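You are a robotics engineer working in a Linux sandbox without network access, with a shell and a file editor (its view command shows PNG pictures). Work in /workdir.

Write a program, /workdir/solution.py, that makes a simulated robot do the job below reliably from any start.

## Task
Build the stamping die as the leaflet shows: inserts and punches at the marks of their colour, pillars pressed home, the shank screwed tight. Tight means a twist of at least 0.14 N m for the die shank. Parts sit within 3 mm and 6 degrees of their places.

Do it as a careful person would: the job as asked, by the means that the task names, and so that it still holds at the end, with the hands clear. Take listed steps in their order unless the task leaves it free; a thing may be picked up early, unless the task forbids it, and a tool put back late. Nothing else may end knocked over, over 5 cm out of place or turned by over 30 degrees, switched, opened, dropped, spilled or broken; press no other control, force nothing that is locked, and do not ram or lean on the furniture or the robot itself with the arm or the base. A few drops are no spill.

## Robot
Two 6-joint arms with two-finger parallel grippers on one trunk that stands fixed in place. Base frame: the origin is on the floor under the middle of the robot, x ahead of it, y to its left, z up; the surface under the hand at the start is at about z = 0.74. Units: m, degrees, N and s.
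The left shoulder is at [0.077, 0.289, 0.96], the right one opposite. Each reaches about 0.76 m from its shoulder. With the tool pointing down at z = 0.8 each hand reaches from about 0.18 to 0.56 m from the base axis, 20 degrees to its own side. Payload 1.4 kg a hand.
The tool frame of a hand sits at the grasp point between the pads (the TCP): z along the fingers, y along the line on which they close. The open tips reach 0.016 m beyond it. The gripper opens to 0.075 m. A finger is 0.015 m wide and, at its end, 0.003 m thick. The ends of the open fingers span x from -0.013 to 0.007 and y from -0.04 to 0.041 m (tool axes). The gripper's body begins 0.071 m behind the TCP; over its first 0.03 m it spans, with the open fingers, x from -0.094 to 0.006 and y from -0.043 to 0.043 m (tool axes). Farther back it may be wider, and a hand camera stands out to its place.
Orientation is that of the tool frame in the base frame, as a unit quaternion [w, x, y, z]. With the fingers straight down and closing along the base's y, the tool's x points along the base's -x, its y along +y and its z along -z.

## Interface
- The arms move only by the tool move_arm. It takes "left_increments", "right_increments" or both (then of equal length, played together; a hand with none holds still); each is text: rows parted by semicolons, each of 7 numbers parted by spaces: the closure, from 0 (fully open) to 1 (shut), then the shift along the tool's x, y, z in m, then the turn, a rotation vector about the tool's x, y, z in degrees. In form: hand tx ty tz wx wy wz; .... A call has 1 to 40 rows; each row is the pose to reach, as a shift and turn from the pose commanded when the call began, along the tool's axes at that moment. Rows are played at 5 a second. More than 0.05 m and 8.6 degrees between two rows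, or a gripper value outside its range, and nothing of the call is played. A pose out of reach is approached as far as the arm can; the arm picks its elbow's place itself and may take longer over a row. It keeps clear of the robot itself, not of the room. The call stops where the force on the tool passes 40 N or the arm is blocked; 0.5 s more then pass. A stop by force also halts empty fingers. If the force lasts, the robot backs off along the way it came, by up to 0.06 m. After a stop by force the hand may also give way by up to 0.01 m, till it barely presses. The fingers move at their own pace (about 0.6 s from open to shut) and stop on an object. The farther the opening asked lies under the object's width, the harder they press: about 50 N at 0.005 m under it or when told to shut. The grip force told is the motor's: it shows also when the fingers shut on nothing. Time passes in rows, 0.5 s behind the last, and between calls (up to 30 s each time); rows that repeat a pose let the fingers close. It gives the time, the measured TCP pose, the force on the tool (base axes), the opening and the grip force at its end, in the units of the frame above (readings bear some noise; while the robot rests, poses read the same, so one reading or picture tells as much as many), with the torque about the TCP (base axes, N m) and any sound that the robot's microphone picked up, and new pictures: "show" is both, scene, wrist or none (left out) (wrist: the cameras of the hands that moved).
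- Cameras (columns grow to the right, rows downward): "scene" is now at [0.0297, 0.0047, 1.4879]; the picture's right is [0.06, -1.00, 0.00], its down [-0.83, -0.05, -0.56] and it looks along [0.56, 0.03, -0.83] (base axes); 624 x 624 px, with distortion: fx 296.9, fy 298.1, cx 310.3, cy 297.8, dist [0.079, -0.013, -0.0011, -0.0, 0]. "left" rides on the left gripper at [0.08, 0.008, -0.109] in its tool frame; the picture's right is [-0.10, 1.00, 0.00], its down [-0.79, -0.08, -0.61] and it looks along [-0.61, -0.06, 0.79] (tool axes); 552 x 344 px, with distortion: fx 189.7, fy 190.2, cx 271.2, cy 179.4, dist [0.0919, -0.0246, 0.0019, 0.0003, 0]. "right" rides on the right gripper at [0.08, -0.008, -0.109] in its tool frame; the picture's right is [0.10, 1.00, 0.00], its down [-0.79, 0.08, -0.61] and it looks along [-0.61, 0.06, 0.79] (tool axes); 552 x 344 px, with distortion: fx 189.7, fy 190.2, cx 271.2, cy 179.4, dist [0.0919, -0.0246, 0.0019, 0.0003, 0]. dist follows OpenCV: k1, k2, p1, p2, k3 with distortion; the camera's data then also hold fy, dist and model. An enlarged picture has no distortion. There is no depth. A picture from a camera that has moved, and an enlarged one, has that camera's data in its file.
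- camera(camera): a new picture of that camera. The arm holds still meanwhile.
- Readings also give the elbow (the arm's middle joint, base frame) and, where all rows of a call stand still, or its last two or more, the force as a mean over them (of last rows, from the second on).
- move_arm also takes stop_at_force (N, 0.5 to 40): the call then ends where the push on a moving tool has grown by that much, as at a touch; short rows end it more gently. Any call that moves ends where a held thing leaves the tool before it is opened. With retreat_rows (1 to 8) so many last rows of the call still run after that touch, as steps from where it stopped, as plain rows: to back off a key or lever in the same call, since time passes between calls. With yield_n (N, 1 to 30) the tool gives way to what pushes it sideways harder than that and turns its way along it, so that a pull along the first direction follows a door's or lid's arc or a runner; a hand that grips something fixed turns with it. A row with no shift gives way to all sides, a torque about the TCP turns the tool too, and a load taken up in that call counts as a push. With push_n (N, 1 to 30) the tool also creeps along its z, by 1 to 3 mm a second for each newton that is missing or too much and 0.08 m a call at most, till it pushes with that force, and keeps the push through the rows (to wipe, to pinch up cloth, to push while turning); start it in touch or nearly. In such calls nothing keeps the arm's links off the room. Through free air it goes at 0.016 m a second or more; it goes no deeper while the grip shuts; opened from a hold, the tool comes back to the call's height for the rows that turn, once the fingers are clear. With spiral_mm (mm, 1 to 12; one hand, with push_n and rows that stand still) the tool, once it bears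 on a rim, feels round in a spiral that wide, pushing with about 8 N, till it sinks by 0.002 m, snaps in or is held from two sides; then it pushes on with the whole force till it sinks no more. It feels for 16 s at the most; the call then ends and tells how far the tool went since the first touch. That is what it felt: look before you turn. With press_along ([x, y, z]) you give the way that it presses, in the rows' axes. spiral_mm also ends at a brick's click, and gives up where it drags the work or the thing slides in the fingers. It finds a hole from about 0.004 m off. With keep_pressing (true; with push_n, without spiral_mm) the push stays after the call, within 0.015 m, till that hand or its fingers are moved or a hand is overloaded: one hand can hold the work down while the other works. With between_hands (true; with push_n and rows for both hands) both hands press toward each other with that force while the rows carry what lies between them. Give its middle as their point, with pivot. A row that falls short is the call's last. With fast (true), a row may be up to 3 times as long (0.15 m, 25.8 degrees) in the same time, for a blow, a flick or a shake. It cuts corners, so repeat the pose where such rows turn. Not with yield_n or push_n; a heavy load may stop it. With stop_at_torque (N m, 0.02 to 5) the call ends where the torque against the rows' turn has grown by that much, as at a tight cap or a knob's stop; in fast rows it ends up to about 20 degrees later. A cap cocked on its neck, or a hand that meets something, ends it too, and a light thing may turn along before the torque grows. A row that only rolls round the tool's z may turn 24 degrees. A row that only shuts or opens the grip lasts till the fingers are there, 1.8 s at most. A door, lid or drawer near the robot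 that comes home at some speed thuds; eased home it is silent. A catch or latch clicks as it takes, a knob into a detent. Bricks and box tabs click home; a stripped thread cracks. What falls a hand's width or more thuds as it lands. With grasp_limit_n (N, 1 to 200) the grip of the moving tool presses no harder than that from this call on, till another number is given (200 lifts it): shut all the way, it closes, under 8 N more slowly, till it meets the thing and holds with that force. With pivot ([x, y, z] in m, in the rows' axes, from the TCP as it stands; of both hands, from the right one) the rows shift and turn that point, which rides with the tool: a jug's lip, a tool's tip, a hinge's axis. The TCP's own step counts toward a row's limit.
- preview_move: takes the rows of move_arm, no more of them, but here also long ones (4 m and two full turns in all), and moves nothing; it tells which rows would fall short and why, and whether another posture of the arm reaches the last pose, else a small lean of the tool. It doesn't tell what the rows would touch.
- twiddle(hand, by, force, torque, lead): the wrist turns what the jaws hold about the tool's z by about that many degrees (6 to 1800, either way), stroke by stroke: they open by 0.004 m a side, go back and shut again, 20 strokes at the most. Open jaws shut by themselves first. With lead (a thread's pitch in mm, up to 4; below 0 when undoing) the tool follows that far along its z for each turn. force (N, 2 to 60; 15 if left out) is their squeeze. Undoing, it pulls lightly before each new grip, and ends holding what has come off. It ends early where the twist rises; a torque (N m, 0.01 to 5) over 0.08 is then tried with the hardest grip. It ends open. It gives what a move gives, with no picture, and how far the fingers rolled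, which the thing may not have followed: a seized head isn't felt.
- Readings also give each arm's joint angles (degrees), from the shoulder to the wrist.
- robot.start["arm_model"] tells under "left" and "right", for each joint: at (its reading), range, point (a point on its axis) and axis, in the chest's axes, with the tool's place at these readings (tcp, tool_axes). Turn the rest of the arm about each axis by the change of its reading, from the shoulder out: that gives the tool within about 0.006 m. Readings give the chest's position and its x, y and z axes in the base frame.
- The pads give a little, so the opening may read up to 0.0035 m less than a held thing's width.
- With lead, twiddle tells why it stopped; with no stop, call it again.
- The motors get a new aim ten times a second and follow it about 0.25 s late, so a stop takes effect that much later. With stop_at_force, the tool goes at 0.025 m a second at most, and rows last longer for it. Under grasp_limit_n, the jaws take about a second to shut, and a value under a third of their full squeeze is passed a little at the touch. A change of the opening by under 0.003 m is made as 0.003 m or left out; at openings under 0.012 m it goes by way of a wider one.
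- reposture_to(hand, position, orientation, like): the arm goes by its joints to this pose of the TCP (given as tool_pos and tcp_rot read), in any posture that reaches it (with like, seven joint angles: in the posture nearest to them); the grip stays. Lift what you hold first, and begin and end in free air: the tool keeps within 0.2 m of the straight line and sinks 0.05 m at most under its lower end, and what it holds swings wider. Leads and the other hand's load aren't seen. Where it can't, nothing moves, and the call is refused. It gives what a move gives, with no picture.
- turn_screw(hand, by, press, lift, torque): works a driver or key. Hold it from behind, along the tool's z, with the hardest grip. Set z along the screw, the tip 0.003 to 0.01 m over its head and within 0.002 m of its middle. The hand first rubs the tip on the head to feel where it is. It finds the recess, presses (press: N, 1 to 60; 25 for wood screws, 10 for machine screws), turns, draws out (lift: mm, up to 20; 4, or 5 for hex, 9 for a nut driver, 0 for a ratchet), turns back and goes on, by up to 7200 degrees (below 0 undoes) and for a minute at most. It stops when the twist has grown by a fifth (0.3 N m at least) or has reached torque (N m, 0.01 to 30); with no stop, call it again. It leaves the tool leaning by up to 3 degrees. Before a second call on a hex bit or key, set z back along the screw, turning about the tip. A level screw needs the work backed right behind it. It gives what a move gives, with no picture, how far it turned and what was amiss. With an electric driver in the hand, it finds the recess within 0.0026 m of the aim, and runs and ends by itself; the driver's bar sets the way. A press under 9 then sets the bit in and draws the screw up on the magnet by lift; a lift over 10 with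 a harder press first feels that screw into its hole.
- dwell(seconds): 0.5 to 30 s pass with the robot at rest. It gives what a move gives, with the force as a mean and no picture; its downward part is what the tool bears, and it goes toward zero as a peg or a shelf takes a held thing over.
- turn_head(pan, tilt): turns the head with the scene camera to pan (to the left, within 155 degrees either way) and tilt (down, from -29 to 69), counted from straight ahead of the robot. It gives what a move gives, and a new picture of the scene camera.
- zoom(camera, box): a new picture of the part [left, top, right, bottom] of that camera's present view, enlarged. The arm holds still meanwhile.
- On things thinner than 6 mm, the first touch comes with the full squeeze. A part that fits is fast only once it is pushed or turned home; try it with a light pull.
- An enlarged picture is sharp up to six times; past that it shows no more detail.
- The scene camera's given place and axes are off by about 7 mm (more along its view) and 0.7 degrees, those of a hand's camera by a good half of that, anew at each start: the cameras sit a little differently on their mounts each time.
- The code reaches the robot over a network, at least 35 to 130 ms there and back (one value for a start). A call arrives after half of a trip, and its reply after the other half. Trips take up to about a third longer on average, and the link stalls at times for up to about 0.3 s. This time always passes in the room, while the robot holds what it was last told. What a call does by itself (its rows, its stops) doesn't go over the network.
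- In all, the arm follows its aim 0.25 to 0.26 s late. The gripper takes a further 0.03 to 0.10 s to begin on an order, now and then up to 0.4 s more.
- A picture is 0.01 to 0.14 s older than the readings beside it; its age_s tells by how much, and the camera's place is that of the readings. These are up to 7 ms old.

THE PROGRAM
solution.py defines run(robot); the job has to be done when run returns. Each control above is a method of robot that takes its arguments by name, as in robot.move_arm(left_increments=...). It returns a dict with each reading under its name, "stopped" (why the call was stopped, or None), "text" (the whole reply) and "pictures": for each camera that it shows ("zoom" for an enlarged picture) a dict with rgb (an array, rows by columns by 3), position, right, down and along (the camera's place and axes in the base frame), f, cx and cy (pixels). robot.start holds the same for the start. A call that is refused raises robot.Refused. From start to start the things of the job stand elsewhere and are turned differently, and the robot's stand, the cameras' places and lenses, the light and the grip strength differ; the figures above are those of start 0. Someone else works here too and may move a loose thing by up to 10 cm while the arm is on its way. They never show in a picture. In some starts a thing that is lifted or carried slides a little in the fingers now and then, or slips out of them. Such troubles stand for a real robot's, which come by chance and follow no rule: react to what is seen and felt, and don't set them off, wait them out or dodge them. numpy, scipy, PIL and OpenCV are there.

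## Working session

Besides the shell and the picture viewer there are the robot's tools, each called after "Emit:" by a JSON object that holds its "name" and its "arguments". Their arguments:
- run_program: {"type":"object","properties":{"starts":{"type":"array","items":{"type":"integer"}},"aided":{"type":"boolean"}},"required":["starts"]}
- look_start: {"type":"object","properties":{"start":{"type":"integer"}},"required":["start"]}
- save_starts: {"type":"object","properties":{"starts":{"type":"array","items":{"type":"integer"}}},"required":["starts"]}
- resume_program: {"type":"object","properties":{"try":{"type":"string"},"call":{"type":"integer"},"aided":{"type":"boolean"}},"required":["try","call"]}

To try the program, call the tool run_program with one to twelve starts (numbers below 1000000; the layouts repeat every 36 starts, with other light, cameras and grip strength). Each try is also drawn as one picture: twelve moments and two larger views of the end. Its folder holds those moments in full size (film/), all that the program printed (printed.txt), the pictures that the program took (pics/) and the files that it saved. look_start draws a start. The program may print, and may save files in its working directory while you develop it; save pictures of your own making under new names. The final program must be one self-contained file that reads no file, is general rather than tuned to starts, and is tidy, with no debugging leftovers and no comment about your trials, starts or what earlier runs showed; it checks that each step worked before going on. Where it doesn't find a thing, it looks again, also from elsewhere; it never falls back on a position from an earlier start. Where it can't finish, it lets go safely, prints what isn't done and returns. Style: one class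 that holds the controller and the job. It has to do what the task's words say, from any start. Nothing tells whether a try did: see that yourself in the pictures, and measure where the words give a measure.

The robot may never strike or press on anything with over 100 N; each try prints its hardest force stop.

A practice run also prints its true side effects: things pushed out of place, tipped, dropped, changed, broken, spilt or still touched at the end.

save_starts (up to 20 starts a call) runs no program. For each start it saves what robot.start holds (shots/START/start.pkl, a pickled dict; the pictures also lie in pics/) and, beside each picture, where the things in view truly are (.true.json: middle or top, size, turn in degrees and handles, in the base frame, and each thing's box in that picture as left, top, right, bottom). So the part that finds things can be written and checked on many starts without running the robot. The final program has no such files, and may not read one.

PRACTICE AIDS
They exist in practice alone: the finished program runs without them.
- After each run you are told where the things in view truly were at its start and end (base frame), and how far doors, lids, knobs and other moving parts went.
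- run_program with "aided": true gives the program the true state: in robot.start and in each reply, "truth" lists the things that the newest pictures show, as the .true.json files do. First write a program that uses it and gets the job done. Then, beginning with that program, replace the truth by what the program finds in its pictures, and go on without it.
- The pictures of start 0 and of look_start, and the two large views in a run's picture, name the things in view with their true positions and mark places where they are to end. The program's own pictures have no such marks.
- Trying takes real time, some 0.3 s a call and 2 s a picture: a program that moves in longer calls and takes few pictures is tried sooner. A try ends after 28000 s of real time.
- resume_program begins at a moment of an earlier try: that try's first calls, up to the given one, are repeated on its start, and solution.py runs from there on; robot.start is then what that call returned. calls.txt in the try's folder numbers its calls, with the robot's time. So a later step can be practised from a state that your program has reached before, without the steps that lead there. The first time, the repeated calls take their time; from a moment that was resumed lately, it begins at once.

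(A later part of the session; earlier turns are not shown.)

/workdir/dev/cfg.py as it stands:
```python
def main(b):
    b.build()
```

```bash
cd /workdir; cat src/g_job.py src/h_run.py
```

```text
    # ---- fitting parts to the die

    def assembly(self):
        return [self.shoe] + [part for part in self.parts if part.state == "fitted"]

    def place_die(self, pose):
        level = at(*pose[:2, 3], TABLE, yaw=heading(pose))
        for part in self.assembly():
            part.pose = level @ part.seat

    def see_die(self, view, others, leave_out=None):
        """The shoe's pose as the view shows it, from a match of the shoe and all that is on it."""
        bodies = [body(part) for part in self.assembly() if part is not leave_out]
        fit = align(view, bodies, others + view.own, self.shoe.pose @ at(z=40), (2.5, 2.5, 2.5, 0.6, 0.6, 0.5))
        if fit.support < 0.35:
            raise Trouble("the die is not seen where it was")
        seen = fit.move @ self.shoe.pose
        self.place_die(seen)
        return seen

    def look_at_die(self, hand, part_body):
        return self.look(hand, np.vstack([corners_of([part_body]), carry(self.shoe.pose, outline(170, 80, 0, 24))]), 4)

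    def sight_seat(self, hand, seat, jarred):
        """Holds the part over its seat, a plate beside it, and looks at both; gives the tool's pose at the seat."""
        arm = self.arms[hand]
        shape, how = SHAPES[arm.held.kind], HANDLING[arm.held.kind]
        sides = np.array([-72, 72] if arm.held.kind in PLATES else [0])
        poses = at(z=how.rise) @ self.shoe.pose @ seat @ at(y=sides) @ inv(arm.grip)
        self.travel(hand, poses[strain(self.joints_for(hand, poses)).argmin()])
        view = self.look_at_die(hand, (shape, self.tool(hand) @ arm.grip))
        self.see_grip(hand, view, jarred)
        return self.see_die(view, [(shape, self.tool(hand, view.source) @ arm.grip)]) @ seat @ inv(arm.grip)

    def enter(self, hand, goal, height):
        """Takes the held part past a rim that it meets at that height above its goal.

        While the part lands on the rim, it hops to places round about. Gives the goal that led in, or None.
        """
        arm = self.arms[hand]
        depth, point = min(height, 11), arm.grip[:3, 3]
        ahead = unit(goal[:3, 0] * [1, 1, 0])
        for count, (along, across) in enumerate(HOPS):
            aim = at(*(along * ahead + across * np.cross(UP, ahead))) @ goal
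            inner = aim @ self.raised(hand, height - depth)
            if count:
                above = inner @ self.raised(hand, self.miss(hand, inner, point)[2] + 3)
                self.glide(hand, above, 5, free=False)
                self.settle(hand, above, 0.9, point)
            self.glide(hand, inner, 4, free=False)
            if self.miss(hand, inner, point)[2] < (depth + HANDLING[arm.held.kind].proud - 0.5) / 2:
                return aim
        return None

    def raised(self, hand, height):
        """The move of the tool that raises the held part along its own axis."""
        grip = self.arms[hand].grip
        return grip @ at(z=height) @ inv(grip)

    def lower(self, hand, goal, short):
        """Takes the held part down past all rims to its seat, or so far short of it; tells if it got there."""
        arm = self.arms[hand]
        how, point = HANDLING[arm.held.kind], arm.grip[:3, 3]
        if norm(self.miss(hand, goal)[:2]) > 20:
            self.glide(hand, goal @ self.raised(hand, how.rise))
        for gap in (8, 3):
            above = goal @ self.raised(hand, how.rims[0] - how.seat + gap)
            self.glide(hand, above, 9)
        self.settle(hand, above, 0.9, point)
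        for rim in [rim for rim in how.rims if rim > how.seat + short]:
            if rim != how.rims[0]:
                self.glide(hand, goal @ self.raised(hand, rim - how.seat + 2), 7, free=False)
            goal = self.enter(hand, goal, rim - how.seat)
            if goal is None:
                return False
        self.glide(hand, goal @ self.raised(hand, short), 7, free=False)
        return True

    def press(self, hand, goal):
        """Pushes the held part onto its seat, a pillar harder and harder until it snaps in; tells if it is there."""
        arm = self.arms[hand]
        for more in (0, 5, 10, 15):
            self.lean(hand, -(HANDLING[arm.held.kind].push + more) * UP)
            if arm.held.kind != "pillar":
                return self.miss(hand, goal, arm.grip[:3, 3])[2] < HANDLING[arm.held.kind].proud + 1.5
            if "snap" in self.heard:
                return True
        return False

    def mount(self, hand, seat, short=0):
        """Carries the held part to its seat and lets it go there."""
        part = self.arms[hand].held
        how, part.seat = HANDLING[part.kind], seat
        for tries in range(4 if part.name in RACKED else 2):
            goal = self.sight_seat(hand, seat, tries > 0)
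            if self.lower(hand, goal, short) and (short or self.press(hand, goal)):
                break
            self.glide(hand, goal @ self.raised(hand, how.rise), force=how.weight * UP, free=False)
        else:
            raise Trouble(f"the {part.kind} does not go in")
        part.state = "fitted"
        self.release(hand, min(how.rise, 45))
        part.pose = self.shoe.pose @ seat

    def seated(self, hand, part, proud):
        """Whether a part is at its seat, or at most so far above it; else notes that it is stuck or lost."""
        self.set_opening(hand, OPEN)
        part.state = "fitted"
        view = self.look_at_die(hand, body(part))
        shoe = self.see_die(view, [body(part)], part)
        others = [(SHAPES[other.kind], shoe @ other.seat) for other in self.assembly() if other is not part] + view.own
        shape, seat, fits = SHAPES[part.kind], shoe @ part.seat, []
        for rise, spread in [(0, (0.5, 0.5, 3, 0.4, 0.4, 0.4))] + [(rise, (1.5, 1.5, 4, 2, 4, 1)) for rise in (8, 18)]:
            pose = seat @ at(z=rise)
            fit = align(view, [(shape, pose)], others, pose, spread)
            fits.append((fit.support - (rise > 0) * 0.12, fit.move @ pose))
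            if fit.support > 0.6:
                break
        support, pose = max(fits, key=lambda fit: fit[0])
        if support < 0.33:
            part.lose(part.pose)
        elif (corners_of([(shape, pose)]) - corners_of([(shape, seat)]))[:, 2].max() > proud:
            part.state, part.pose = "stuck", self.shoe.pose @ inv(shoe) @ pose
        return part.state == "fitted"

    def seated_aslant(self, hand, part, proud):
        """The same, seen from one side."""
        seat = self.shoe.pose @ part.seat
        part.pose = seat if part.pose is None else part.pose
        self.visit(hand, seat[:3, 3] + HANDLING[part.kind].height * UP, (self.random.uniform(-80, 80), 10, 190))
        return self.seated(hand, part, proud)

    def inspect(self, hand, part, proud):
        if not self.seated(hand, part, proud) and not self.seated_aslant(hand, part, proud):
            raise Trouble(f"the {part.name} is not at its seat")

    def seat_for(self, kind):
        """Where the next part of a kind belongs, in the shoe's frame."""
        fitted = sum(part.kind == kind for part in self.assembly())
        if kind == "guide":
            return at(0, SLOTS[fitted], HANDLING[kind].seat)
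        return at(POSTS[fitted] if ORDER.count(kind) == 2 else self.stations.get(kind.split()[0], 0), 0, HANDLING[kind].seat)

    def next_part(self, name):
        """The nearest part of that name that is not fitted yet."""
        spares = [part for part in self.parts if part.name == name and part.state != "fitted"]
        if all(part.pose is None for part in spares):
            self.seek(spares)
        spares = [part for part in spares if part.pose is not None]
        if not spares:
            raise Trouble(f"no {name} is to be found")
        return min(spares, key=lambda part: norm(part.pose[:3, 3] - self.shoe.pose[:3, 3]))

    def mount_fallen(self, part, seat):
        """Takes a part of the rack from where it lies straight to its seat, with the hand leaning; gives the hand."""
        kind, rest = part.kind, SHAPES[part.kind].rest
        plan = self.take(part, target=self.shoe.pose @ seat, stances=RIGHTING)
        arm = self.arms[plan.hand]
        part.kind, arm.grip = part.name, arm.grip @ rest
        try:
            self.mount(plan.hand, seat @ plan.turn, HANDLING[kind].short)
        finally:
            if arm.held and part.state != "fitted" and "snap" not in self.heard:
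                part.kind, arm.grip = kind, arm.grip @ inv(rest)
        self.visit(plan.hand, part.pose[:3, 3] + HANDLING[part.kind].height * UP, (0, 0, 190))
        return plan.hand

    def fit_part(self, count):
        """Fits the part that has this many before it in the leaflet's order."""
        for part in self.parts:
            if part.state == "stuck":
                self.seated_aslant(self.nearest_hand(part.pose), part, HANDLING[part.kind].proud)
            if part.pose is None and part.last is not None:
                self.hunt(part)
        if len(self.assembly()) > count + 1:
            return
        if self.failures and not count:
            self.bring_shoe()
        part, seat = self.next_part(ORDER[count]), self.seat_for(ORDER[count])
        while part.kind in FALLS and part.name not in RACKED:
            self.turn_over(part)
        if part.kind in FALLS:
            hand = self.mount_fallen(part, seat)
        else:
            plan = self.take(part, target=self.shoe.pose @ seat)
            hand = plan.hand
            self.mount(hand, seat @ plan.turn)
        self.inspect(hand, part, HANDLING[part.kind].proud)

    def hunt(self, part):
        """Looks for a lost part round the place where it was last; it may have dropped into the rack or its seat."""
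        last, part.last = part.last, None
        hand, place = self.nearest_hand(last), last[:2, 3]
        self.use(hand)
        for bearing in (-60, 60):
            if part.pose is None and self.visit(hand, np.r_[place, TABLE + 20], (bearing, 0, 280)):
                self.locate(self.look(hand, outline(260, 260, 0, TABLE, place)), [part], place - 130, place + 130)
        if part.pose is not None:
            return
        if part.home is not None and norm(place - part.home[:2, 3]) < 40:
            part.kind, part.pose, part.state = part.name, part.home, "racked"
        elif part.seat is not None and norm(place - (self.shoe.pose @ part.seat)[:2, 3]) < 20:
            part.kind = part.name
            self.seated_aslant(hand, part, HANDLING[part.kind].proud)

    # ---- screwing the shank

    def stroke(self, hand, shank):
        """Joints, 2 degrees apart, for the longest clockwise turn that the hand can make round the shank."""
        yaws = np.arange(0, -720, -2)
        joints = self.joints_for(hand, shank.pose @ at(z=2, yaw=yaws) @ grips("shank", 0)[0])
        limits = np.flatnonzero(slack(joints) < 6)
        longest = np.diff(limits).argmax()
        path = joints[limits[longest] + 1:limits[longest + 1]]
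        if len(path) < 30:
            raise Trouble("the shank is out of reach")
        return path

    def twist(self, hand):
        return self.reading[hand + "_torque"][2]

    def turn_shank(self, hand, shank, path, loads):
        """Grips the shank, turns it through one stroke or until it is tight, and lets go; adds to the loads felt."""
        self.follow(hand, path[1:7:2])
        idle = [self.twist(hand)]
        self.clasp(hand, shank)
        place = 5
        while place < len(path) - 1 and not tight(loads):
            easy = max(loads[-3:]) < 0.08
            step = min(9 if easy else 1, len(path) - 1 - place)
            place += step
            self.follow(hand, path[place:place - step:-3][::-1], -3 * UP, False)
            loads.append(self.twist(hand) - np.median(idle[-5:]))
            if easy and loads[-1] < 0.08:
                idle.append(self.twist(hand))
        self.lean(hand, np.zeros(3))
        self.set_opening(hand, 44)

    def tighten(self):
        """Screws the shank down stroke by stroke until the twist has risen."""
        self.fit_part(len(ORDER) - 1)
        shank = next(part for part in self.parts if part.kind == "shank")
        hand = self.nearest_hand(shank.pose)
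        self.use(hand)
        path = self.stroke(hand, shank)
        self.travel(hand, at(z=40) @ self.tool(hand, path[len(path) // 6]))
        self.inspect(hand, shank, HANDLING["shank"].proud)
        path, loads = self.stroke(hand, shank), [0.0]
        self.arms[hand].opening = 44
        self.glide(hand, self.tool(hand, path[len(path) // 6]))
        self.follow(hand, path[len(path) // 6::-3])
        for _ in range(1 + 900 // len(path)):
            self.turn_shank(hand, shank, path, loads)
            if tight(loads):
                break
            self.follow(hand, path[::-3])
        else:
            raise Trouble("the shank does not come tight")
        self.withdraw(hand)
        self.inspect(hand, shank, 3.5)

    # ---- the whole job

    def review(self):
        """Finds the die and all loose parts anew in the scene camera's view."""
        self.use(None)
        view = self.panorama()
        fit = align(view, [body(part) for part in self.assembly()], view.own, self.shoe.pose, SCENE_SPREAD)
        if fit.support > 0.5:
            self.place_die(grounded(fit.move @ self.shoe.pose, view))
        else:
            fit = self.spot(view, self.shoe, 130, SCENE_SPREAD)
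            if fit:
                self.place_die(grounded(fit.pose, view))
        self.take_stock(view)

    def free_hands(self):
        """Puts back what the hands hold and takes them out of the way."""
        for hand, arm in self.arms.items():
            if arm.lost:
                self.regain(hand)
            part = arm.held
            if part and part is not self.shoe and not self.holds(hand):
                part.lose(self.tool(hand) @ arm.grip)
                arm.held = None
            elif part is self.shoe or part and (part.state == "fitted" or "snap" in self.heard):
                part.state = "loose" if part is self.shoe else "fitted"
                self.release(hand, 25)
            elif part and self.failures < TRIES - 2:
                self.put_away(hand)
            elif part:
                self.let_go(hand)
            if arm.opening == 0:
                self.lean(hand, np.zeros(3))
                self.set_opening(hand, self.width(hand) + 2 * SLACK)
            if self.tool(hand)[2, 3] < TABLE + 200:
                self.withdraw(hand)
        self.use(None)

    def attempt(self, step, *arguments):
        """Does a step; after trouble it clears the hands, looks again and starts the step anew."""
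        for self.failures in range(TRIES):
            try:
                if self.failures:
                    self.free_hands()
                    if self.mat is not None:
                        self.review()
                step(*arguments)
                return True
            except (Trouble, self.robot.Refused, ValueError) as trouble:
                print(f"Trouble: {trouble}.")
        return False

    def build(self):
        steps = [("finding the parts", self.survey), ("placing the shoe", self.bring_shoe),
                 *[(kind, self.fit_part, count) for count, kind in enumerate(ORDER)], ("tightening the shank", self.tighten)]
        while steps and self.attempt(*steps[0][1:]):
            steps.pop(0)
        self.attempt(self.free_hands)
        print("Not done: " + ", ".join(step[0] for step in steps) if steps else "The die is built.")


def run(robot):
    DieBuilder(robot).build()
```

```bash
cd /workdir; cat dev/harness.py dev/lib.py dev/tg dev/sm dev/ed.py; cat solution.py; ls; ls tries | tail -20
```

```text
"""dev wrapper: logs replies and fits, pickles the state at checkpoints, resumes from one."""
import sys,os,pickle,time,traceback,importlib
sys.path.insert(0,'/workdir/dev')
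import lib
from lib import *
class Spy:
    def __init__(s,robot,n=0): s._r=robot; s.start=robot.start; s.Refused=robot.Refused; s.n=n; s.log=[]
    def __getattr__(s,name):
        f=getattr(s._r,name)
        def call(**k):
            s.n+=1; r=f(**k)
            d={a:b for a,b in r.items() if a not in('pictures','truth')}; d.update(n=s.n,call=name,args=k,aims={h:a.aim.copy() for h,a in G.b.arms.items()})
            s.log.append(d)
            if r.get('truth'):
                for t in (r['truth']['things'] if isinstance(r['truth'],dict) else r['truth']): G.truth.setdefault(t['name'],[]); G.truth[t['name']]=[u for u in G.truth[t['name']] if u['n']==s.n]+[dict(t,n=s.n)]
            X=[l for l in r['text'].split('\n') if not l.startswith(('left_','right_','time','chest','head','left joints','right joints'))]
            if X and name not in('zoom','turn_head'): tr('TEXT',name,' | '.join(X)[:400])
            return r
        return call
class G: fits=[]; views=[]; b=None; truth={}
_align=lib.align
def align(view,bodies,others,pivot,spread):
    r=_align(view,bodies,others,pivot,spread)
    if not hasattr(view,'no'):
        view.no=len(G.views); G.views.append(dict(jpg=cv2.imencode('.jpg',view.rgb[:,:,::-1],[1,97])[1],focal=view.focal,centre=view.centre,camera=view.camera,source=view.source,call=G.b.robot.n))
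    G.fits.append(dict(view=view.no,pose=view.pose.copy(),bodies=bodies,others=others,pivot=pivot,spread=spread,move=r.move,support=r.support,by=sys._getframe(1).f_code.co_name))
    return r
lib.align=align
def say(*a):
    print(f'[{G.b.robot.n} t{G.b.reading["time_s"]:.0f} f{len(G.fits)}]',*[np.round(x,2) if isinstance(x,(float,np.floating)) else x for x in a],flush=True)
lib.say=say; lib.G=G
def checkpoint(b=None):
    b=G.b; pickle.dump({k:v for k,v in vars(b).items() if k!='robot'},open(f'state_{b.robot.n}.pkl','wb'))
lib.checkpoint=checkpoint
def truth(*names):
    sh=G.truth['die shoe'][-1]; S=at(*np.array(sh['centre'][:2])*1000,740,yaw=sh['yaw'])
    for k,T in G.truth.items():
        for t in T:
            if any(n in k for n in names): say('TRUE',k,'n',t['n'],carry(inv(S),[np.array(t['centre'])*1000])[0].round(1),'size',np.array(t['size'])*1000,'z',np.array(t['foot_top_z'])*1000-740,'yaw',t['yaw']-sh['yaw'],'tilt',t['tilt'],{a:b for a,b in t.items() if a not in('name','centre','size','yaw','tilt','foot_top_z','box','n')})
lib.truth=truth
TR=None
def tr(*a):
    TR.write(f'[{G.b.robot.n} t{G.b.reading["time_s"]:.0f} f{len(G.fits)}] '+' '.join(str(np.round(x,2) if isinstance(x,(float,np.floating)) else x) for x in a)+'\n'); TR.flush()
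def traced(name,fmt):
    if not hasattr(DieBuilder,name): return
    f=getattr(DieBuilder,name)
    def g(self,*a,**k):
        n=len(G.fits)
        try: r=f(self,*a,**k)
        except Trouble as e:
            if not hasattr(e,'told'): e.told=1; tr('!!',name,e)
            raise
        try:
            o=fmt(self,r,G.fits[n:],*a,**k)
            if o is not None: tr(name,*o)
        except Exception as e: tr(name,'fmt',repr(e))
        return r
    setattr(DieBuilder,name,g)
def fs(F): return [f"{vector_of(inv(f['pivot'])@f['move']@f['pivot']).round(1)} s{f['support']:.2f}" for f in F]
exec(open('/workdir/dev/trace.py').read())
def run(robot):
    global TR
    TR=open('trace.txt','w')
    cfg={}; exec(open('/workdir/dev/cfg.py').read(),vars(lib),cfg); t0=time.time()
    state=cfg.get('STATE')
    spy=Spy(robot,int(state.split('_')[-1][:-4]) if state else 0)
    if state:
        b=DieBuilder.__new__(DieBuilder); vars(b).update(pickle.load(open('/workdir/runs/'+state,'rb'))); b.robot=spy
    if state:
        for p in b.parts:
            if not hasattr(p,'name'): p.name=p.kind; p.last=None; p.home=p.pose if p.state=='racked' else None
        for a in b.arms.values():
            if not hasattr(a,'span'): a.span=a.held and HANDLING[a.held.kind].width
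    else: b=DieBuilder(spy)
    G.b=b
    try: cfg['main'](b)
    except BaseException: traceback.print_exc(file=sys.stdout)
    finally:
        checkpoint(); pickle.dump(dict(log=spy.log,fits=G.fits,views=G.views),open('log.pkl','wb')); say('real',round(time.time()-t0),'cpu',round(time.process_time()))
"""dev: load the src pieces into one namespace + drawing helpers"""
import glob,json,pickle,time,sys
exec(compile(''.join(open(f).read() for f in sorted(glob.glob('/workdir/src/[a-z]_*.py'))),'/workdir/out/all.py','exec'))
open('/workdir/out/all.py','w').write(''.join(open(f).read() for f in sorted(glob.glob('/workdir/src/[a-z]_*.py'))))
np.set_printoptions(precision=2,suppress=True,linewidth=190)
def loadview(path,pose=None):
    p=json.load(open(path+'.json')); rgb=cv2.imread(path+'.png')[:,:,::-1].copy()
    T=np.eye(4); u,s,v=np.linalg.svd(np.array([p['right'],p['down'],p['along']]).T); T[:3,:3]=u@v; T[:3,3]=np.array(p['position'])*1000
    return make_view(rgb,T if pose is None else pose,p['f'],(p['cx'],p['cy']),raw=p,own=[])
def draw(view,bodies,others=(),im=None,col=(255,0,255),k=2):
    if im is None: im=cv2.resize(view.rgb,None,fx=k,fy=k,interpolation=cv2.INTER_CUBIC)
    try: e=visible_edges(view,bodies,list(others))
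    except ValueError: return im
    for u,v in (project(view,e[:,:3])+.5)*k-.5: cv2.circle(im,(int(round(u*4)),int(round(v*4))),4,col,-1,cv2.LINE_AA,2)
    return im
def crop(im,view,bodies,k=2,m=25):
    P=np.vstack([project(view,carry(p,s.corners)) for sh,p in bodies for s in sh.solids])*k
    a=np.maximum(P.min(0)-m,0).astype(int); b=(P.max(0)+m).astype(int); return im[a[1]:b[1],a[0]:b[0]]
def sheet(ims,cols,name='m',scale=1):
    h=max(i.shape[0] for i in ims); w=max(i.shape[1] for i in ims)
    M=np.zeros((h*((len(ims)+cols-1)//cols),w*cols,3),np.uint8)
    for k,i in enumerate(ims): M[k//cols*h:k//cols*h+i.shape[0],k%cols*w:k%cols*w+i.shape[1]]=i
    if scale!=1: M=cv2.resize(M,None,fx=scale,fy=scale,interpolation=cv2.INTER_AREA)
    cv2.imwrite(f'/workdir/out/{name}.png',np.ascontiguousarray(M[:,:,::-1]))
def label(im,t):
    im=np.ascontiguousarray(im); cv2.putText(im,t,(4,18),0,.55,(255,255,0),1,cv2.LINE_AA); return im
def rectify(view,P,w,h,res=10,step=5):
    xs=(np.arange(int(w*res))+.5)/res-w/2; ys=h/2-(np.arange(int(h*res))+.5)/res
    X,Y=np.meshgrid(xs,ys); uv=project(view,carry(P,np.stack([X,Y,X*0],-1).reshape(-1,3))).reshape(*X.shape,2).astype(np.float32)
    im=cv2.remap(view.rgb,uv,None,cv2.INTER_CUBIC)
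    for x in range(-int(w/2//step)*step,int(w/2)+1,step):
        for y in range(-int(h/2//step)*step,int(h/2)+1,step):
            cv2.drawMarker(im,(int((x+w/2)*res),int((h/2-y)*res)),(255,0,255) if x*y==0 else (255,255,0),0,5)
    return im
#!/bin/bash
# tg RUN a b [width] : condensed trace for calls a..b ; ALL=1 keeps moves
f=$(ls -d /workdir/runs/$1* | head -1)/trace.txt
P="glide|travel |lean|TEXT|see_die|free_hands| take | enter .*\[-?0\. +-?0\. +-?0\.\]"; [ -n "$ALL" ] && P="stops so far: [0-9]+$"
awk -F'[][ ]' -v a=${2:-0} -v b=${3:-99999} '$2>=a && $2<=b' $f | awk -v p="$P" '/!!/ || $0 !~ p' 2>/dev/null | sed -E 's/np.float64\(([0-9.]+)\)/\1/g; s/array//g; s/ +/ /g' | cut -c1-${4:-150}
#!/bin/bash
# short summary of a run's oddities
for d in /workdir/runs/$1*; do echo "== $(basename $d) $(tail -2 $d/printed.txt | tr '\n' ' ' | cut -c1-150)"; sed 's/np.float64//g; s/  */ /g' $d/trace.txt | grep -E "!!|enter .*(None|[2-9]\.[0-9]?)|seated .* False|TEXT|overlook \['|review \['|seek \['|fmt|press [a-z ]* False|twist_for|tow |put_away" | grep -v -E "heard: snap$|stops so far: [0-9]+$|!! play stopped" | cut -c1-${2:-170} | head -${3:-30}; grep -A12 Traceback $d/printed.txt; done
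def sub(f,a,b):
    f='/workdir/src/'+[n for n in __import__('os').listdir('/workdir/src') if n.startswith(f+'_')][0]
    s=open(f).read(); assert s.count(a)==1,(f,s.count(a),a); open(f,'w').write(s.replace(a,b))
def cut(f,a,z,b):
    f='/workdir/src/'+[n for n in __import__('os').listdir('/workdir/src') if n.startswith(f+'_')][0]
    s=open(f).read(); i=s.index(a); j=s.index(z,i) if z else len(s); open(f,'w').write(s[:i]+b+s[j:])
import sys
sys.path.insert(0, '/workdir/dev')
import harness
def run(robot):
    harness.run(robot)
dev
lay.py
out
pics
runs
shots
solution.py
src
start0ls: cannot access 'tries': No such file or directory
```

```bash
cd /workdir; python3 dev/lib.py; cp solution.py dev/wrapper.py; cp out/all.py solution.py; cat dev/trace.py; ls runs | tail -12; nproc
```

```text
def _g(b,r,F,h,goal,pace=8,force=None,free=True): return (' ',b.miss(h,goal).round(1),'' if free else 'C',round(b.tool(h)[2,3]-740,1))
traced('glide',_g)
traced('lean',lambda b,r,F,h,f:(f,b.tool(h)[:3,3].round(1),b.reading[h+'_contact_force']))
traced('take',lambda b,r,F,p,**k:r and (p.kind,r.hand,'cost',r.cost,'tilt',round(np.degrees(np.arccos(-r.grip[2,2]))),'open',r.opening))
traced('find_closely',lambda b,r,F,h,p:(p.kind,p.pose[:3,3].round(1),[round(f['support'],2) for f in F]))
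traced('landing',lambda b,r,F,h,*a,**k:(b.arms[h].held.kind,(r@b.arms[h].grip)[:3,3].round(),b.joints_for(h,r).round()))
traced('hunt',lambda b,r,F,p:(p.kind,p.state,None if p.pose is None else p.pose[:3,3].round()))
traced('turn_over',lambda b,r,F,p:(p.kind,r))
traced('check_ground',lambda *a:None)
traced('grasp',lambda b,r,F,p,pl:(p.kind,'w',b.width(pl.hand)))
traced('see_grip',lambda b,r,F,*a,**k:fs(F))
traced('travel',lambda b,r,F,h,g:(' ',b.miss(h,g).round(1),''))
traced('see_die',lambda b,r,F,*a,**k:fs(F))
traced('enter',lambda b,r,F,h,g,ht:(b.arms[h].held.kind,h,None if r is None else (inv(g)@r)[:3,3].round(1)))
traced('seated',lambda b,r,F,h,p,pr:(p.kind,r,*fs(F[1:])))
traced('shoe_way',lambda b,r,F:(b.shoe.pose[:2,3].round(),r.target[:2,3].round(),r.cost,[p.kind for p in r.blocking]))
traced('twist_for',lambda b,r,F,p:(p.kind,r) if r!=0 else None)
traced('tow',lambda b,r,F,p:(p.kind,None if p.pose is None else p.pose[:2,3].round()))
traced('put_away',lambda b,r,F,h:(h,))
for _n in('play','mount','set_aside'): traced(_n,lambda *a,**k:None)
def _press(b,r,F,h,g):
    arm=b.arms[h]; p=arm.held; o=[p.kind,r,repr(b.heard),-arm.force[2],b.miss(h,g,arm.grip[:3,3]).round(1)]
    if G.diag:
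        sh=SHAPES[p.kind]; v=b.look_at_die(h,(sh,b.tool(h)@arm.grip)); T=b.tool(h,v.source)
        f=_align(v,[body(q) for q in b.assembly()],[(sh,T@arm.grip)]+v.own,b.shoe.pose@at(z=40),(2.5,2.5,2.5,.6,.6,.5))
        seat=f.move@b.shoe.pose@p.seat; ah=unit(T[:3,0]*[1,1,0]); e=(T@arm.grip-seat)[:3,3]
        o+=['DIAG',h,np.array([e@ah,e@np.cross(UP,ah),e[2]]).round(1),'rot',vector_of(inv(seat)@T@arm.grip)[3:].round(1),round(f.support,2)]
    return o
G.diag=True
traced('press',_press)
traced('read_marks',lambda b,r,F,v:(r,b.stations))
traced('overlook',lambda b,r,F:([p.kind for p in b.parts if p.pose is None],[p.kind for p in b.parts if p.state=='racked']))
traced('review',lambda b,r,F:([p.kind for p in b.parts if p.pose is None],[(p.kind,p.pose[:2,3].round()) for p in b.parts if p.pose is not None and p.kind in FALLS],*fs(F[:1]),len(F)))
traced('seek',lambda b,r,F,ps:([p.kind for p in ps if p.pose is None],len(F)))
traced('turn_shank',lambda b,r,F,h,s,p,l:(len(p),np.round(l[-14:],2)))
traced('free_hands',lambda b,r,F:())
traced('regain',lambda b,r,F,h:(h,b.arms[h].lost))
_att=DieBuilder.attempt
def _attempt(b,step,*a):
    r=_att(b,step,*a); tr('== STEP',step.__name__,*a,r,'fail',b.failures); checkpoint(); return r
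DieBuilder.attempt=_attempt
for _n in ('fit_part','survey','bring_shoe','tighten','free_hands','review'):
    def _w(f):
        def g(b,*a,**k):
            try: return f(b,*a,**k)
            except ValueError as e:
                if not hasattr(e,'told'): e.told=1; traceback.print_exc(file=sys.stdout)
                raise
        g.__name__=_n; return g
    setattr(DieBuilder,_n,_w(getattr(DieBuilder,_n)))
G.diag=False
044_start39
044_start4
044_start41
044_start9
045_start17
045_start2
045_start37
045_start40
045_start43
045_start44
045_start46
045_start47
2
```

Emit:
{"name": "run_program", "arguments": {"starts": [48]}}

```text
start 48: the program ran to its end; ended at 1216 s after 675 calls; force stops 0; side effects: none; picture: runs/046_start48/film.png
truly, at the start (base frame, m): die shoe middle [0.414, 0.11, 0.752], turned -89.0 degrees; strip guide middle [0.26, 0.232, 0.754], turned -129.0 degrees; die spring middle [0.264, 0.115, 0.756], turned 18.0 degrees; bronze bush middle [0.289, -0.047, 0.751], turned 55.0 degrees; strip guide middle [0.545, 0.322, 0.754], turned -126.0 degrees; die spring middle [0.327, 0.071, 0.756], turned -55.0 degrees; bronze bush middle [0.356, -0.28, 0.751], turned 111.0 degrees; pilot insert middle [0.239, -0.121, 0.752], turned -178.0 degrees; pilot punch middle [0.49, -0.232, 0.778], turned -90.0 degrees; slot insert middle [0.26, 0.024, 0.752], turned 49.0 degrees; slot punch middle [0.49, -0.149, 0.779], turned -90.0 degrees; form insert middle [0.415, -0.285, 0.752], turned 167.0 degrees; form punch middle [0.49, -0.274, 0.778], turned -90.0 degrees; parting insert middle [0.334, -0.128, 0.752], turned -125.0 degrees; parting punch middle [0.49, -0.19, 0.778], turned -90.0 degrees; stripper plate middle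 [0.234, 0.391, 0.745], turned -104.0 degrees
truly, at the end (base frame, m): die shoe middle [0.359, 0.02, 0.752], turned -89.0 degrees; strip guide middle [0.336, 0.02, 0.762], turned 91.0 degrees; die spring middle [0.358, 0.087, 0.802], turned 44.0 degrees; bronze bush middle [0.358, 0.086, 0.829], turned 78.0 degrees; strip guide middle [0.381, 0.021, 0.762], turned 91.0 degrees; die spring middle [0.359, -0.046, 0.802], turned -78.0 degrees; bronze bush middle [0.359, -0.046, 0.829], turned 147.0 degrees; pilot insert middle [0.358, 0.059, 0.76], turned -89.0 degrees; pilot punch middle [0.357, 0.059, 0.81], turned -89.0 degrees; slot insert middle [0.358, 0.033, 0.76], turned 91.0 degrees; slot punch middle [0.358, 0.033, 0.81], turned -89.0 degrees; form insert middle [0.358, 0.007, 0.76], turned -89.0 degrees; parting insert middle [0.359, -0.019, 0.76], turned -89.0 degrees; parting punch middle [0.358, -0.02, 0.81], turned -90.0 degrees; stripper plate middle [0.358, 0.02, 0.781], turned 91.0 degrees; punch plate middle [0.358, 0.02, 0.827], turned 90.0 degrees
Trouble: the bush is not where it was.
The die is built.
```

View /workdir/runs/046_start48/film.png

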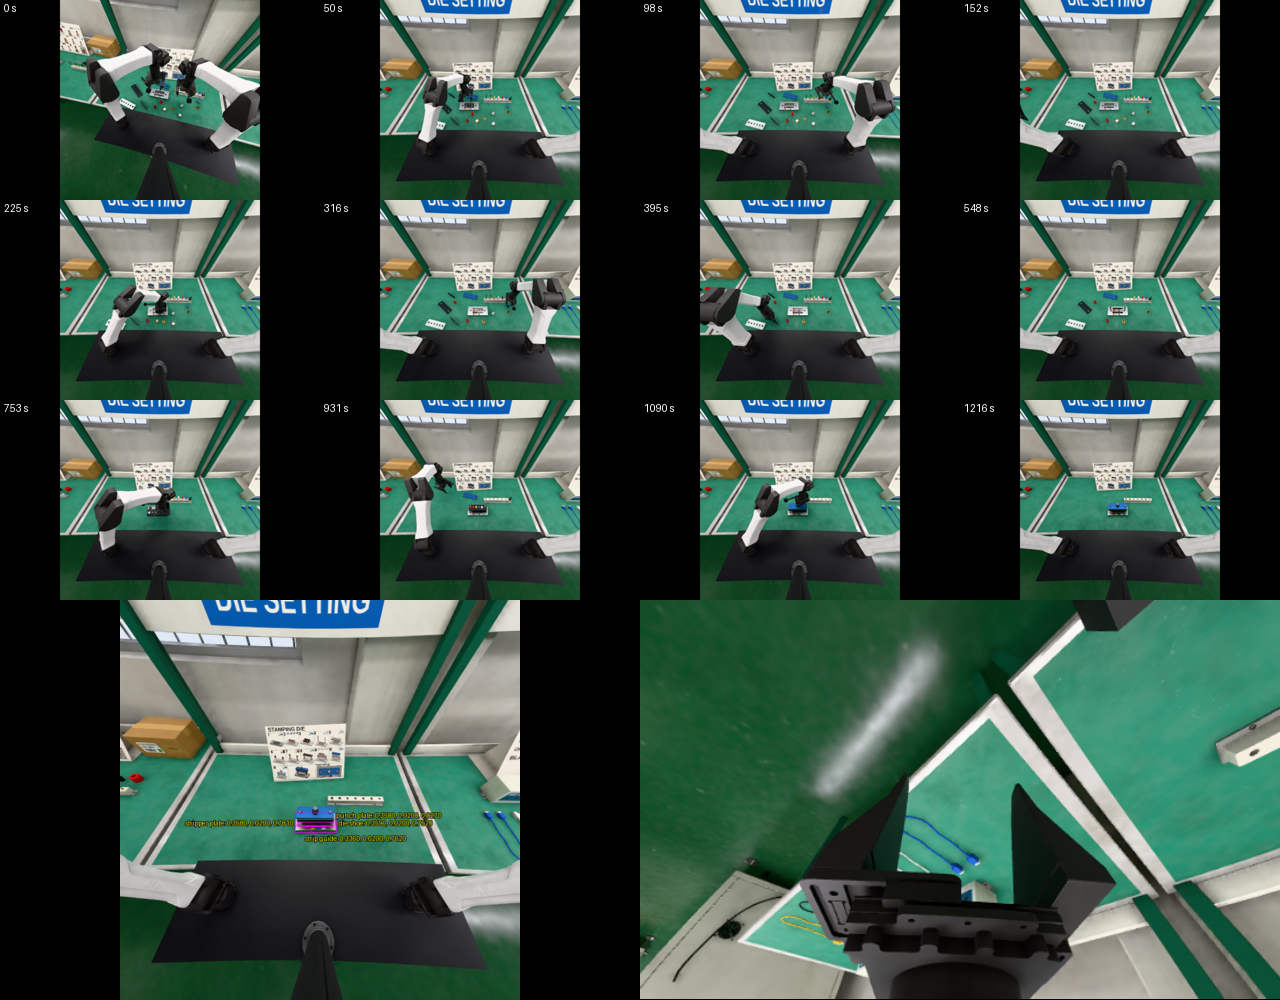

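```bash
cd /workdir; cp dev/wrapper.py solution.py; cp -r src out/src_ctx10a; ALL=1 dev/tg 045_start43 195 290 170
```

```text
[195 t423 f257] glide [-0.9 -0. -0.1] 73.0
[197 t424 f258] see_die [-0. -0.1 -0.5 0.1 0.1 0.1] s0.65
[197 t424 f259] seated blue insert True [-0.1 0.3 0.4 -0.1 -0.1 -0. ] s0.69
[197 t424 f259] == STEP fit_part 2 True fail 0
[200 t438 f259] travel [ 1. -1.4 2.3] 
[201 t438 f264] find_closely grey insert [ 464.3 -282.5 739.6] [0.7, 0.69, 0.7, 0.7, 0.69]
[203 t440 f264] glide [0.2 0.5 0.6] 46.1
[204 t442 f264] glide [-1.4 0.8 -0.8] 30.7
[205 t442 f264] glide [ 1.2 -1.4 -1. ] 30.5
[206 t444 f264] glide [ 0.4 0.2 -1.4] 30.2
[207 t444 f264] grasp grey insert w 24.1
[208 t446 f264] glide [-0.1 0.7 -2.2] 40.9
[208 t446 f264] take grey insert right cost 0.71 tilt 0 open 43
[211 t459 f264] travel [-2.6 0.3 0.6] 
[212 t459 f267] see_grip [ 2.5 -0.1 0.7 0. 0.1 -0.1] s0.85 [ 1.3 0. -3.6 -0. -0.1 -0.1] s0.80 [-2.1 0.1 -3.8 -0. 0.3 0.1] s0.48
[212 t459 f268] see_die [ 1.9 0.4 -1.3 0.1 0.3 0.1] s0.74
[213 t460 f268] glide [ 0.8 -0.7 -1.9] 59.9
[214 t461 f268] glide [0.8 0.7 0.2] 57.1
[215 t462 f268] glide [-0.1 1. -0.3] 56.6
[216 t463 f268] glide [-1.1 -0.1 1.5] 58.3
[217 t464 f268] glide [ 0.5 -0.6 0.6] 57.5
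[218 t466 f268] glide [ 0.3 0.6 -0.2] C 42.6
[218 t466 f268] enter grey insert right [0. 0. 0.]
[219 t467 f268] glide [0.7 1.7 2.2] C 40.0
[220 t468 f268] lean [-0. -0. -4.] [331.3 11.9 779.2] [-1.5, -2.6, 3.5]
[220 t468 f268] press grey insert True '' 4.0 [0.1 1.5 1.3]
[221 t469 f268] lean [0. 0. 0.] [331.8 11.7 780.2] [-1.3, -0.7, -1.5]
[223 t471 f268] glide [2.2 0.3 0. ] 72.2
[225 t472 f269] see_die [ 2.3 0.2 -0.9 0.3 0.2 -0.3] s0.66
[225 t472 f270] seated grey insert True [ 0. 0.2 1. -0.1 0. -0.1] s0.66
[225 t472 f270] == STEP fit_part 3 True fail 0
[228 t485 f270] travel [-1.2 0.4 0.8] 
[230 t492 f270] travel [ 0.7 1. -0.4] 
[231 t492 f275] find_closely guide [530.9 260.5 739.7] [0.76, 0.76, 0.76, 0.76, 0.76]
[233 t494 f275] glide [-1.4 -1. 0.9] 50.1
[234 t495 f275] glide [-0.8 0.2 -0.4] 35.8
[235 t496 f275] grasp guide w 9.5
[236 t497 f275] glide [-1.1 0.5 -4. ] 43.4
[236 t497 f275] take guide left cost 0.59 tilt 5 open 28
[238 t506 f275] travel [-0.5 0.2 0.6] 
[239 t506 f278] see_grip [-1. 0.2 -0.5 0.4 0.1 -0. ] s0.87 [-1.6 -0.2 -1. 0. 0.6 -0. ] s0.80 [-2.2 -0.7 -2.1 -0.3 0.9 -0. ] s0.75
[239 t506 f279] see_die [-2.5 1.5 1.6 0.2 -0. -0.3] s0.61
[240 t507 f279] glide [-2. 0.1 -1.5] 67.8
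[241 t508 f279] glide [ 0.9 -0.8 -0.7] 63.5
[242 t509 f279] glide [ 0.4 -0.3 -0.2] 64.0
[243 t510 f279] glide [ 0.6 -0. -0.5] C 49.8
[243 t510 f279] enter guide left [-0. 0. 0.]
[244 t511 f279] glide [ 1.4 -0.3 -0.2] C 45.1
[245 t512 f279] lean [-0. -0. -4.] [293.5 25.2 784.2] [1.2, -0.9, 3.9]
[245 t512 f279] press guide True '' 4.0 [ 1.9 -1.1 -1. ]
[246 t513 f279] lean [0. 0. 0.] [293.3 26.1 784.9] [0.7, -1.0, -1.4]
[248 t516 f279] glide [-0.3 1.1 1.7] 78.6
[250 t517 f280] see_die [0.2 1.4 2.1 0.2 0. 0.2] s0.59
[250 t517 f281] seated guide True [ 0. -0.3 -1.8 0.1 0.1 0.1] s0.60
[250 t517 f281] == STEP fit_part 4 True fail 0
[252 t526 f281] travel [0.5 1.7 2.3] 
[253 t526 f286] find_closely guide [511.1 560.7 739.7] [0.7, 0.69, 0.69, 0.7, 0.7]
[255 t528 f286] glide [1.3 1. 1.6] 51.4
[256 t529 f286] glide [-0.1 0.7 1. ] 37.8
[257 t530 f286] grasp guide w 9.5
[258 t532 f286] glide [-1.4 -0.5 -2.5] 46.2
[258 t532 f286] take guide left cost 0.74 tilt 15 open 28
[260 t538 f286] travel [-2.4 2.6 -1. ] 
[261 t538 f289] see_grip [-0.9 0.3 -0.4 0.4 -0.4 0.1] s0.61 [-0.7 0.1 -0.4 0.2 -0.3 0.5] s0.59 [-2.8 -0.3 -1.2 0.1 -0.9 0.4] s0.51
[261 t538 f290] see_die [ 1.4 -2. 1.2 0.3 -0. 0. ] s0.57
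[262 t540 f290] glide [-2.2 0.3 -1.3] 69.5
[263 t541 f290] glide [-0.1 1. -1.4] 64.4
[264 t542 f290] glide [ 0.1 1.4 -1.2] 64.6
[265 t542 f290] glide [-1.5 -0.8 -0.2] 65.7
[266 t544 f290] glide [ 0.3 0.4 -0.1] 65.8
[267 t545 f290] glide [-0.2 -1.3 8.9] C 60.8
[268 t546 f290] glide [-0.4 1. 0.8] C 64.6
[269 t547 f290] glide [0.4 0.8 1.5] 65.2
[270 t548 f290] glide [ 1.3 -0.5 -0.4] 63.4
[271 t549 f290] glide [-0.2 -0.6 -0.4] 63.3
[272 t550 f290] glide [-1. -1.3 8.8] C 60.7
[273 t551 f290] glide [-1.2 0.4 0.3] C 64.0
[274 t552 f290] glide [-0.2 0.3 -1. ] 62.7
[275 t554 f290] glide [ 0.8 0.8 -0.6] C 51.2
[275 t554 f290] enter guide left [-1.6 -0. 0.4]
[276 t554 f290] glide [0.4 0.7 1. ] C 47.8
[277 t555 f290] lean [-0. -0. -4.] [326.4 55.1 784.8] [0.9, -0.8, 4.2]
[277 t555 f290] press guide True '' 4.0 [ 1.9 0.2 -2. ]
[278 t556 f290] lean [0. 0. 0.] [326. 54. 785.3] [-0.1, -0.1, 0.3]
[280 t559 f290] glide [ 2. -1. 3.2] 80.5
[282 t560 f291] see_die [-0.2 0.1 0.8 0.3 -0.1 0. ] s0.56
[282 t560 f294] seated guide True [-0.1 -0.4 -1.1 0.1 0. 0. ] s0.47 [-0.2 0.9 -4.1 -0.3 8.8 -0. ] s0.46 [ 0.3 0.9 -0.5 -0.1 1.2 -0.1] s0.52
[282 t560 f294] == STEP fit_part 5 True fail 0
[283 t565 f294] travel [-0.7 -1.7 0.7] 
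[284 t565 f295] find_closely pillar [501.3 30.3 745.7] [0.7]
[285 t567 f295] glide [-0. -0.5 0. ] 144.1
[286 t569 f295] glide [ 0.5 -1.8 0.6] 104.7
[287 t570 f295] glide [ 0.3 -0.7 -0. ] 104.0
[288 t571 f295] grasp pillar w 12.9
[289 t573 f295] glide [-0.1 0.3 1.3] 149.6
[289 t573 f295] take pillar left cost 0.55 tilt 25 open 32
```

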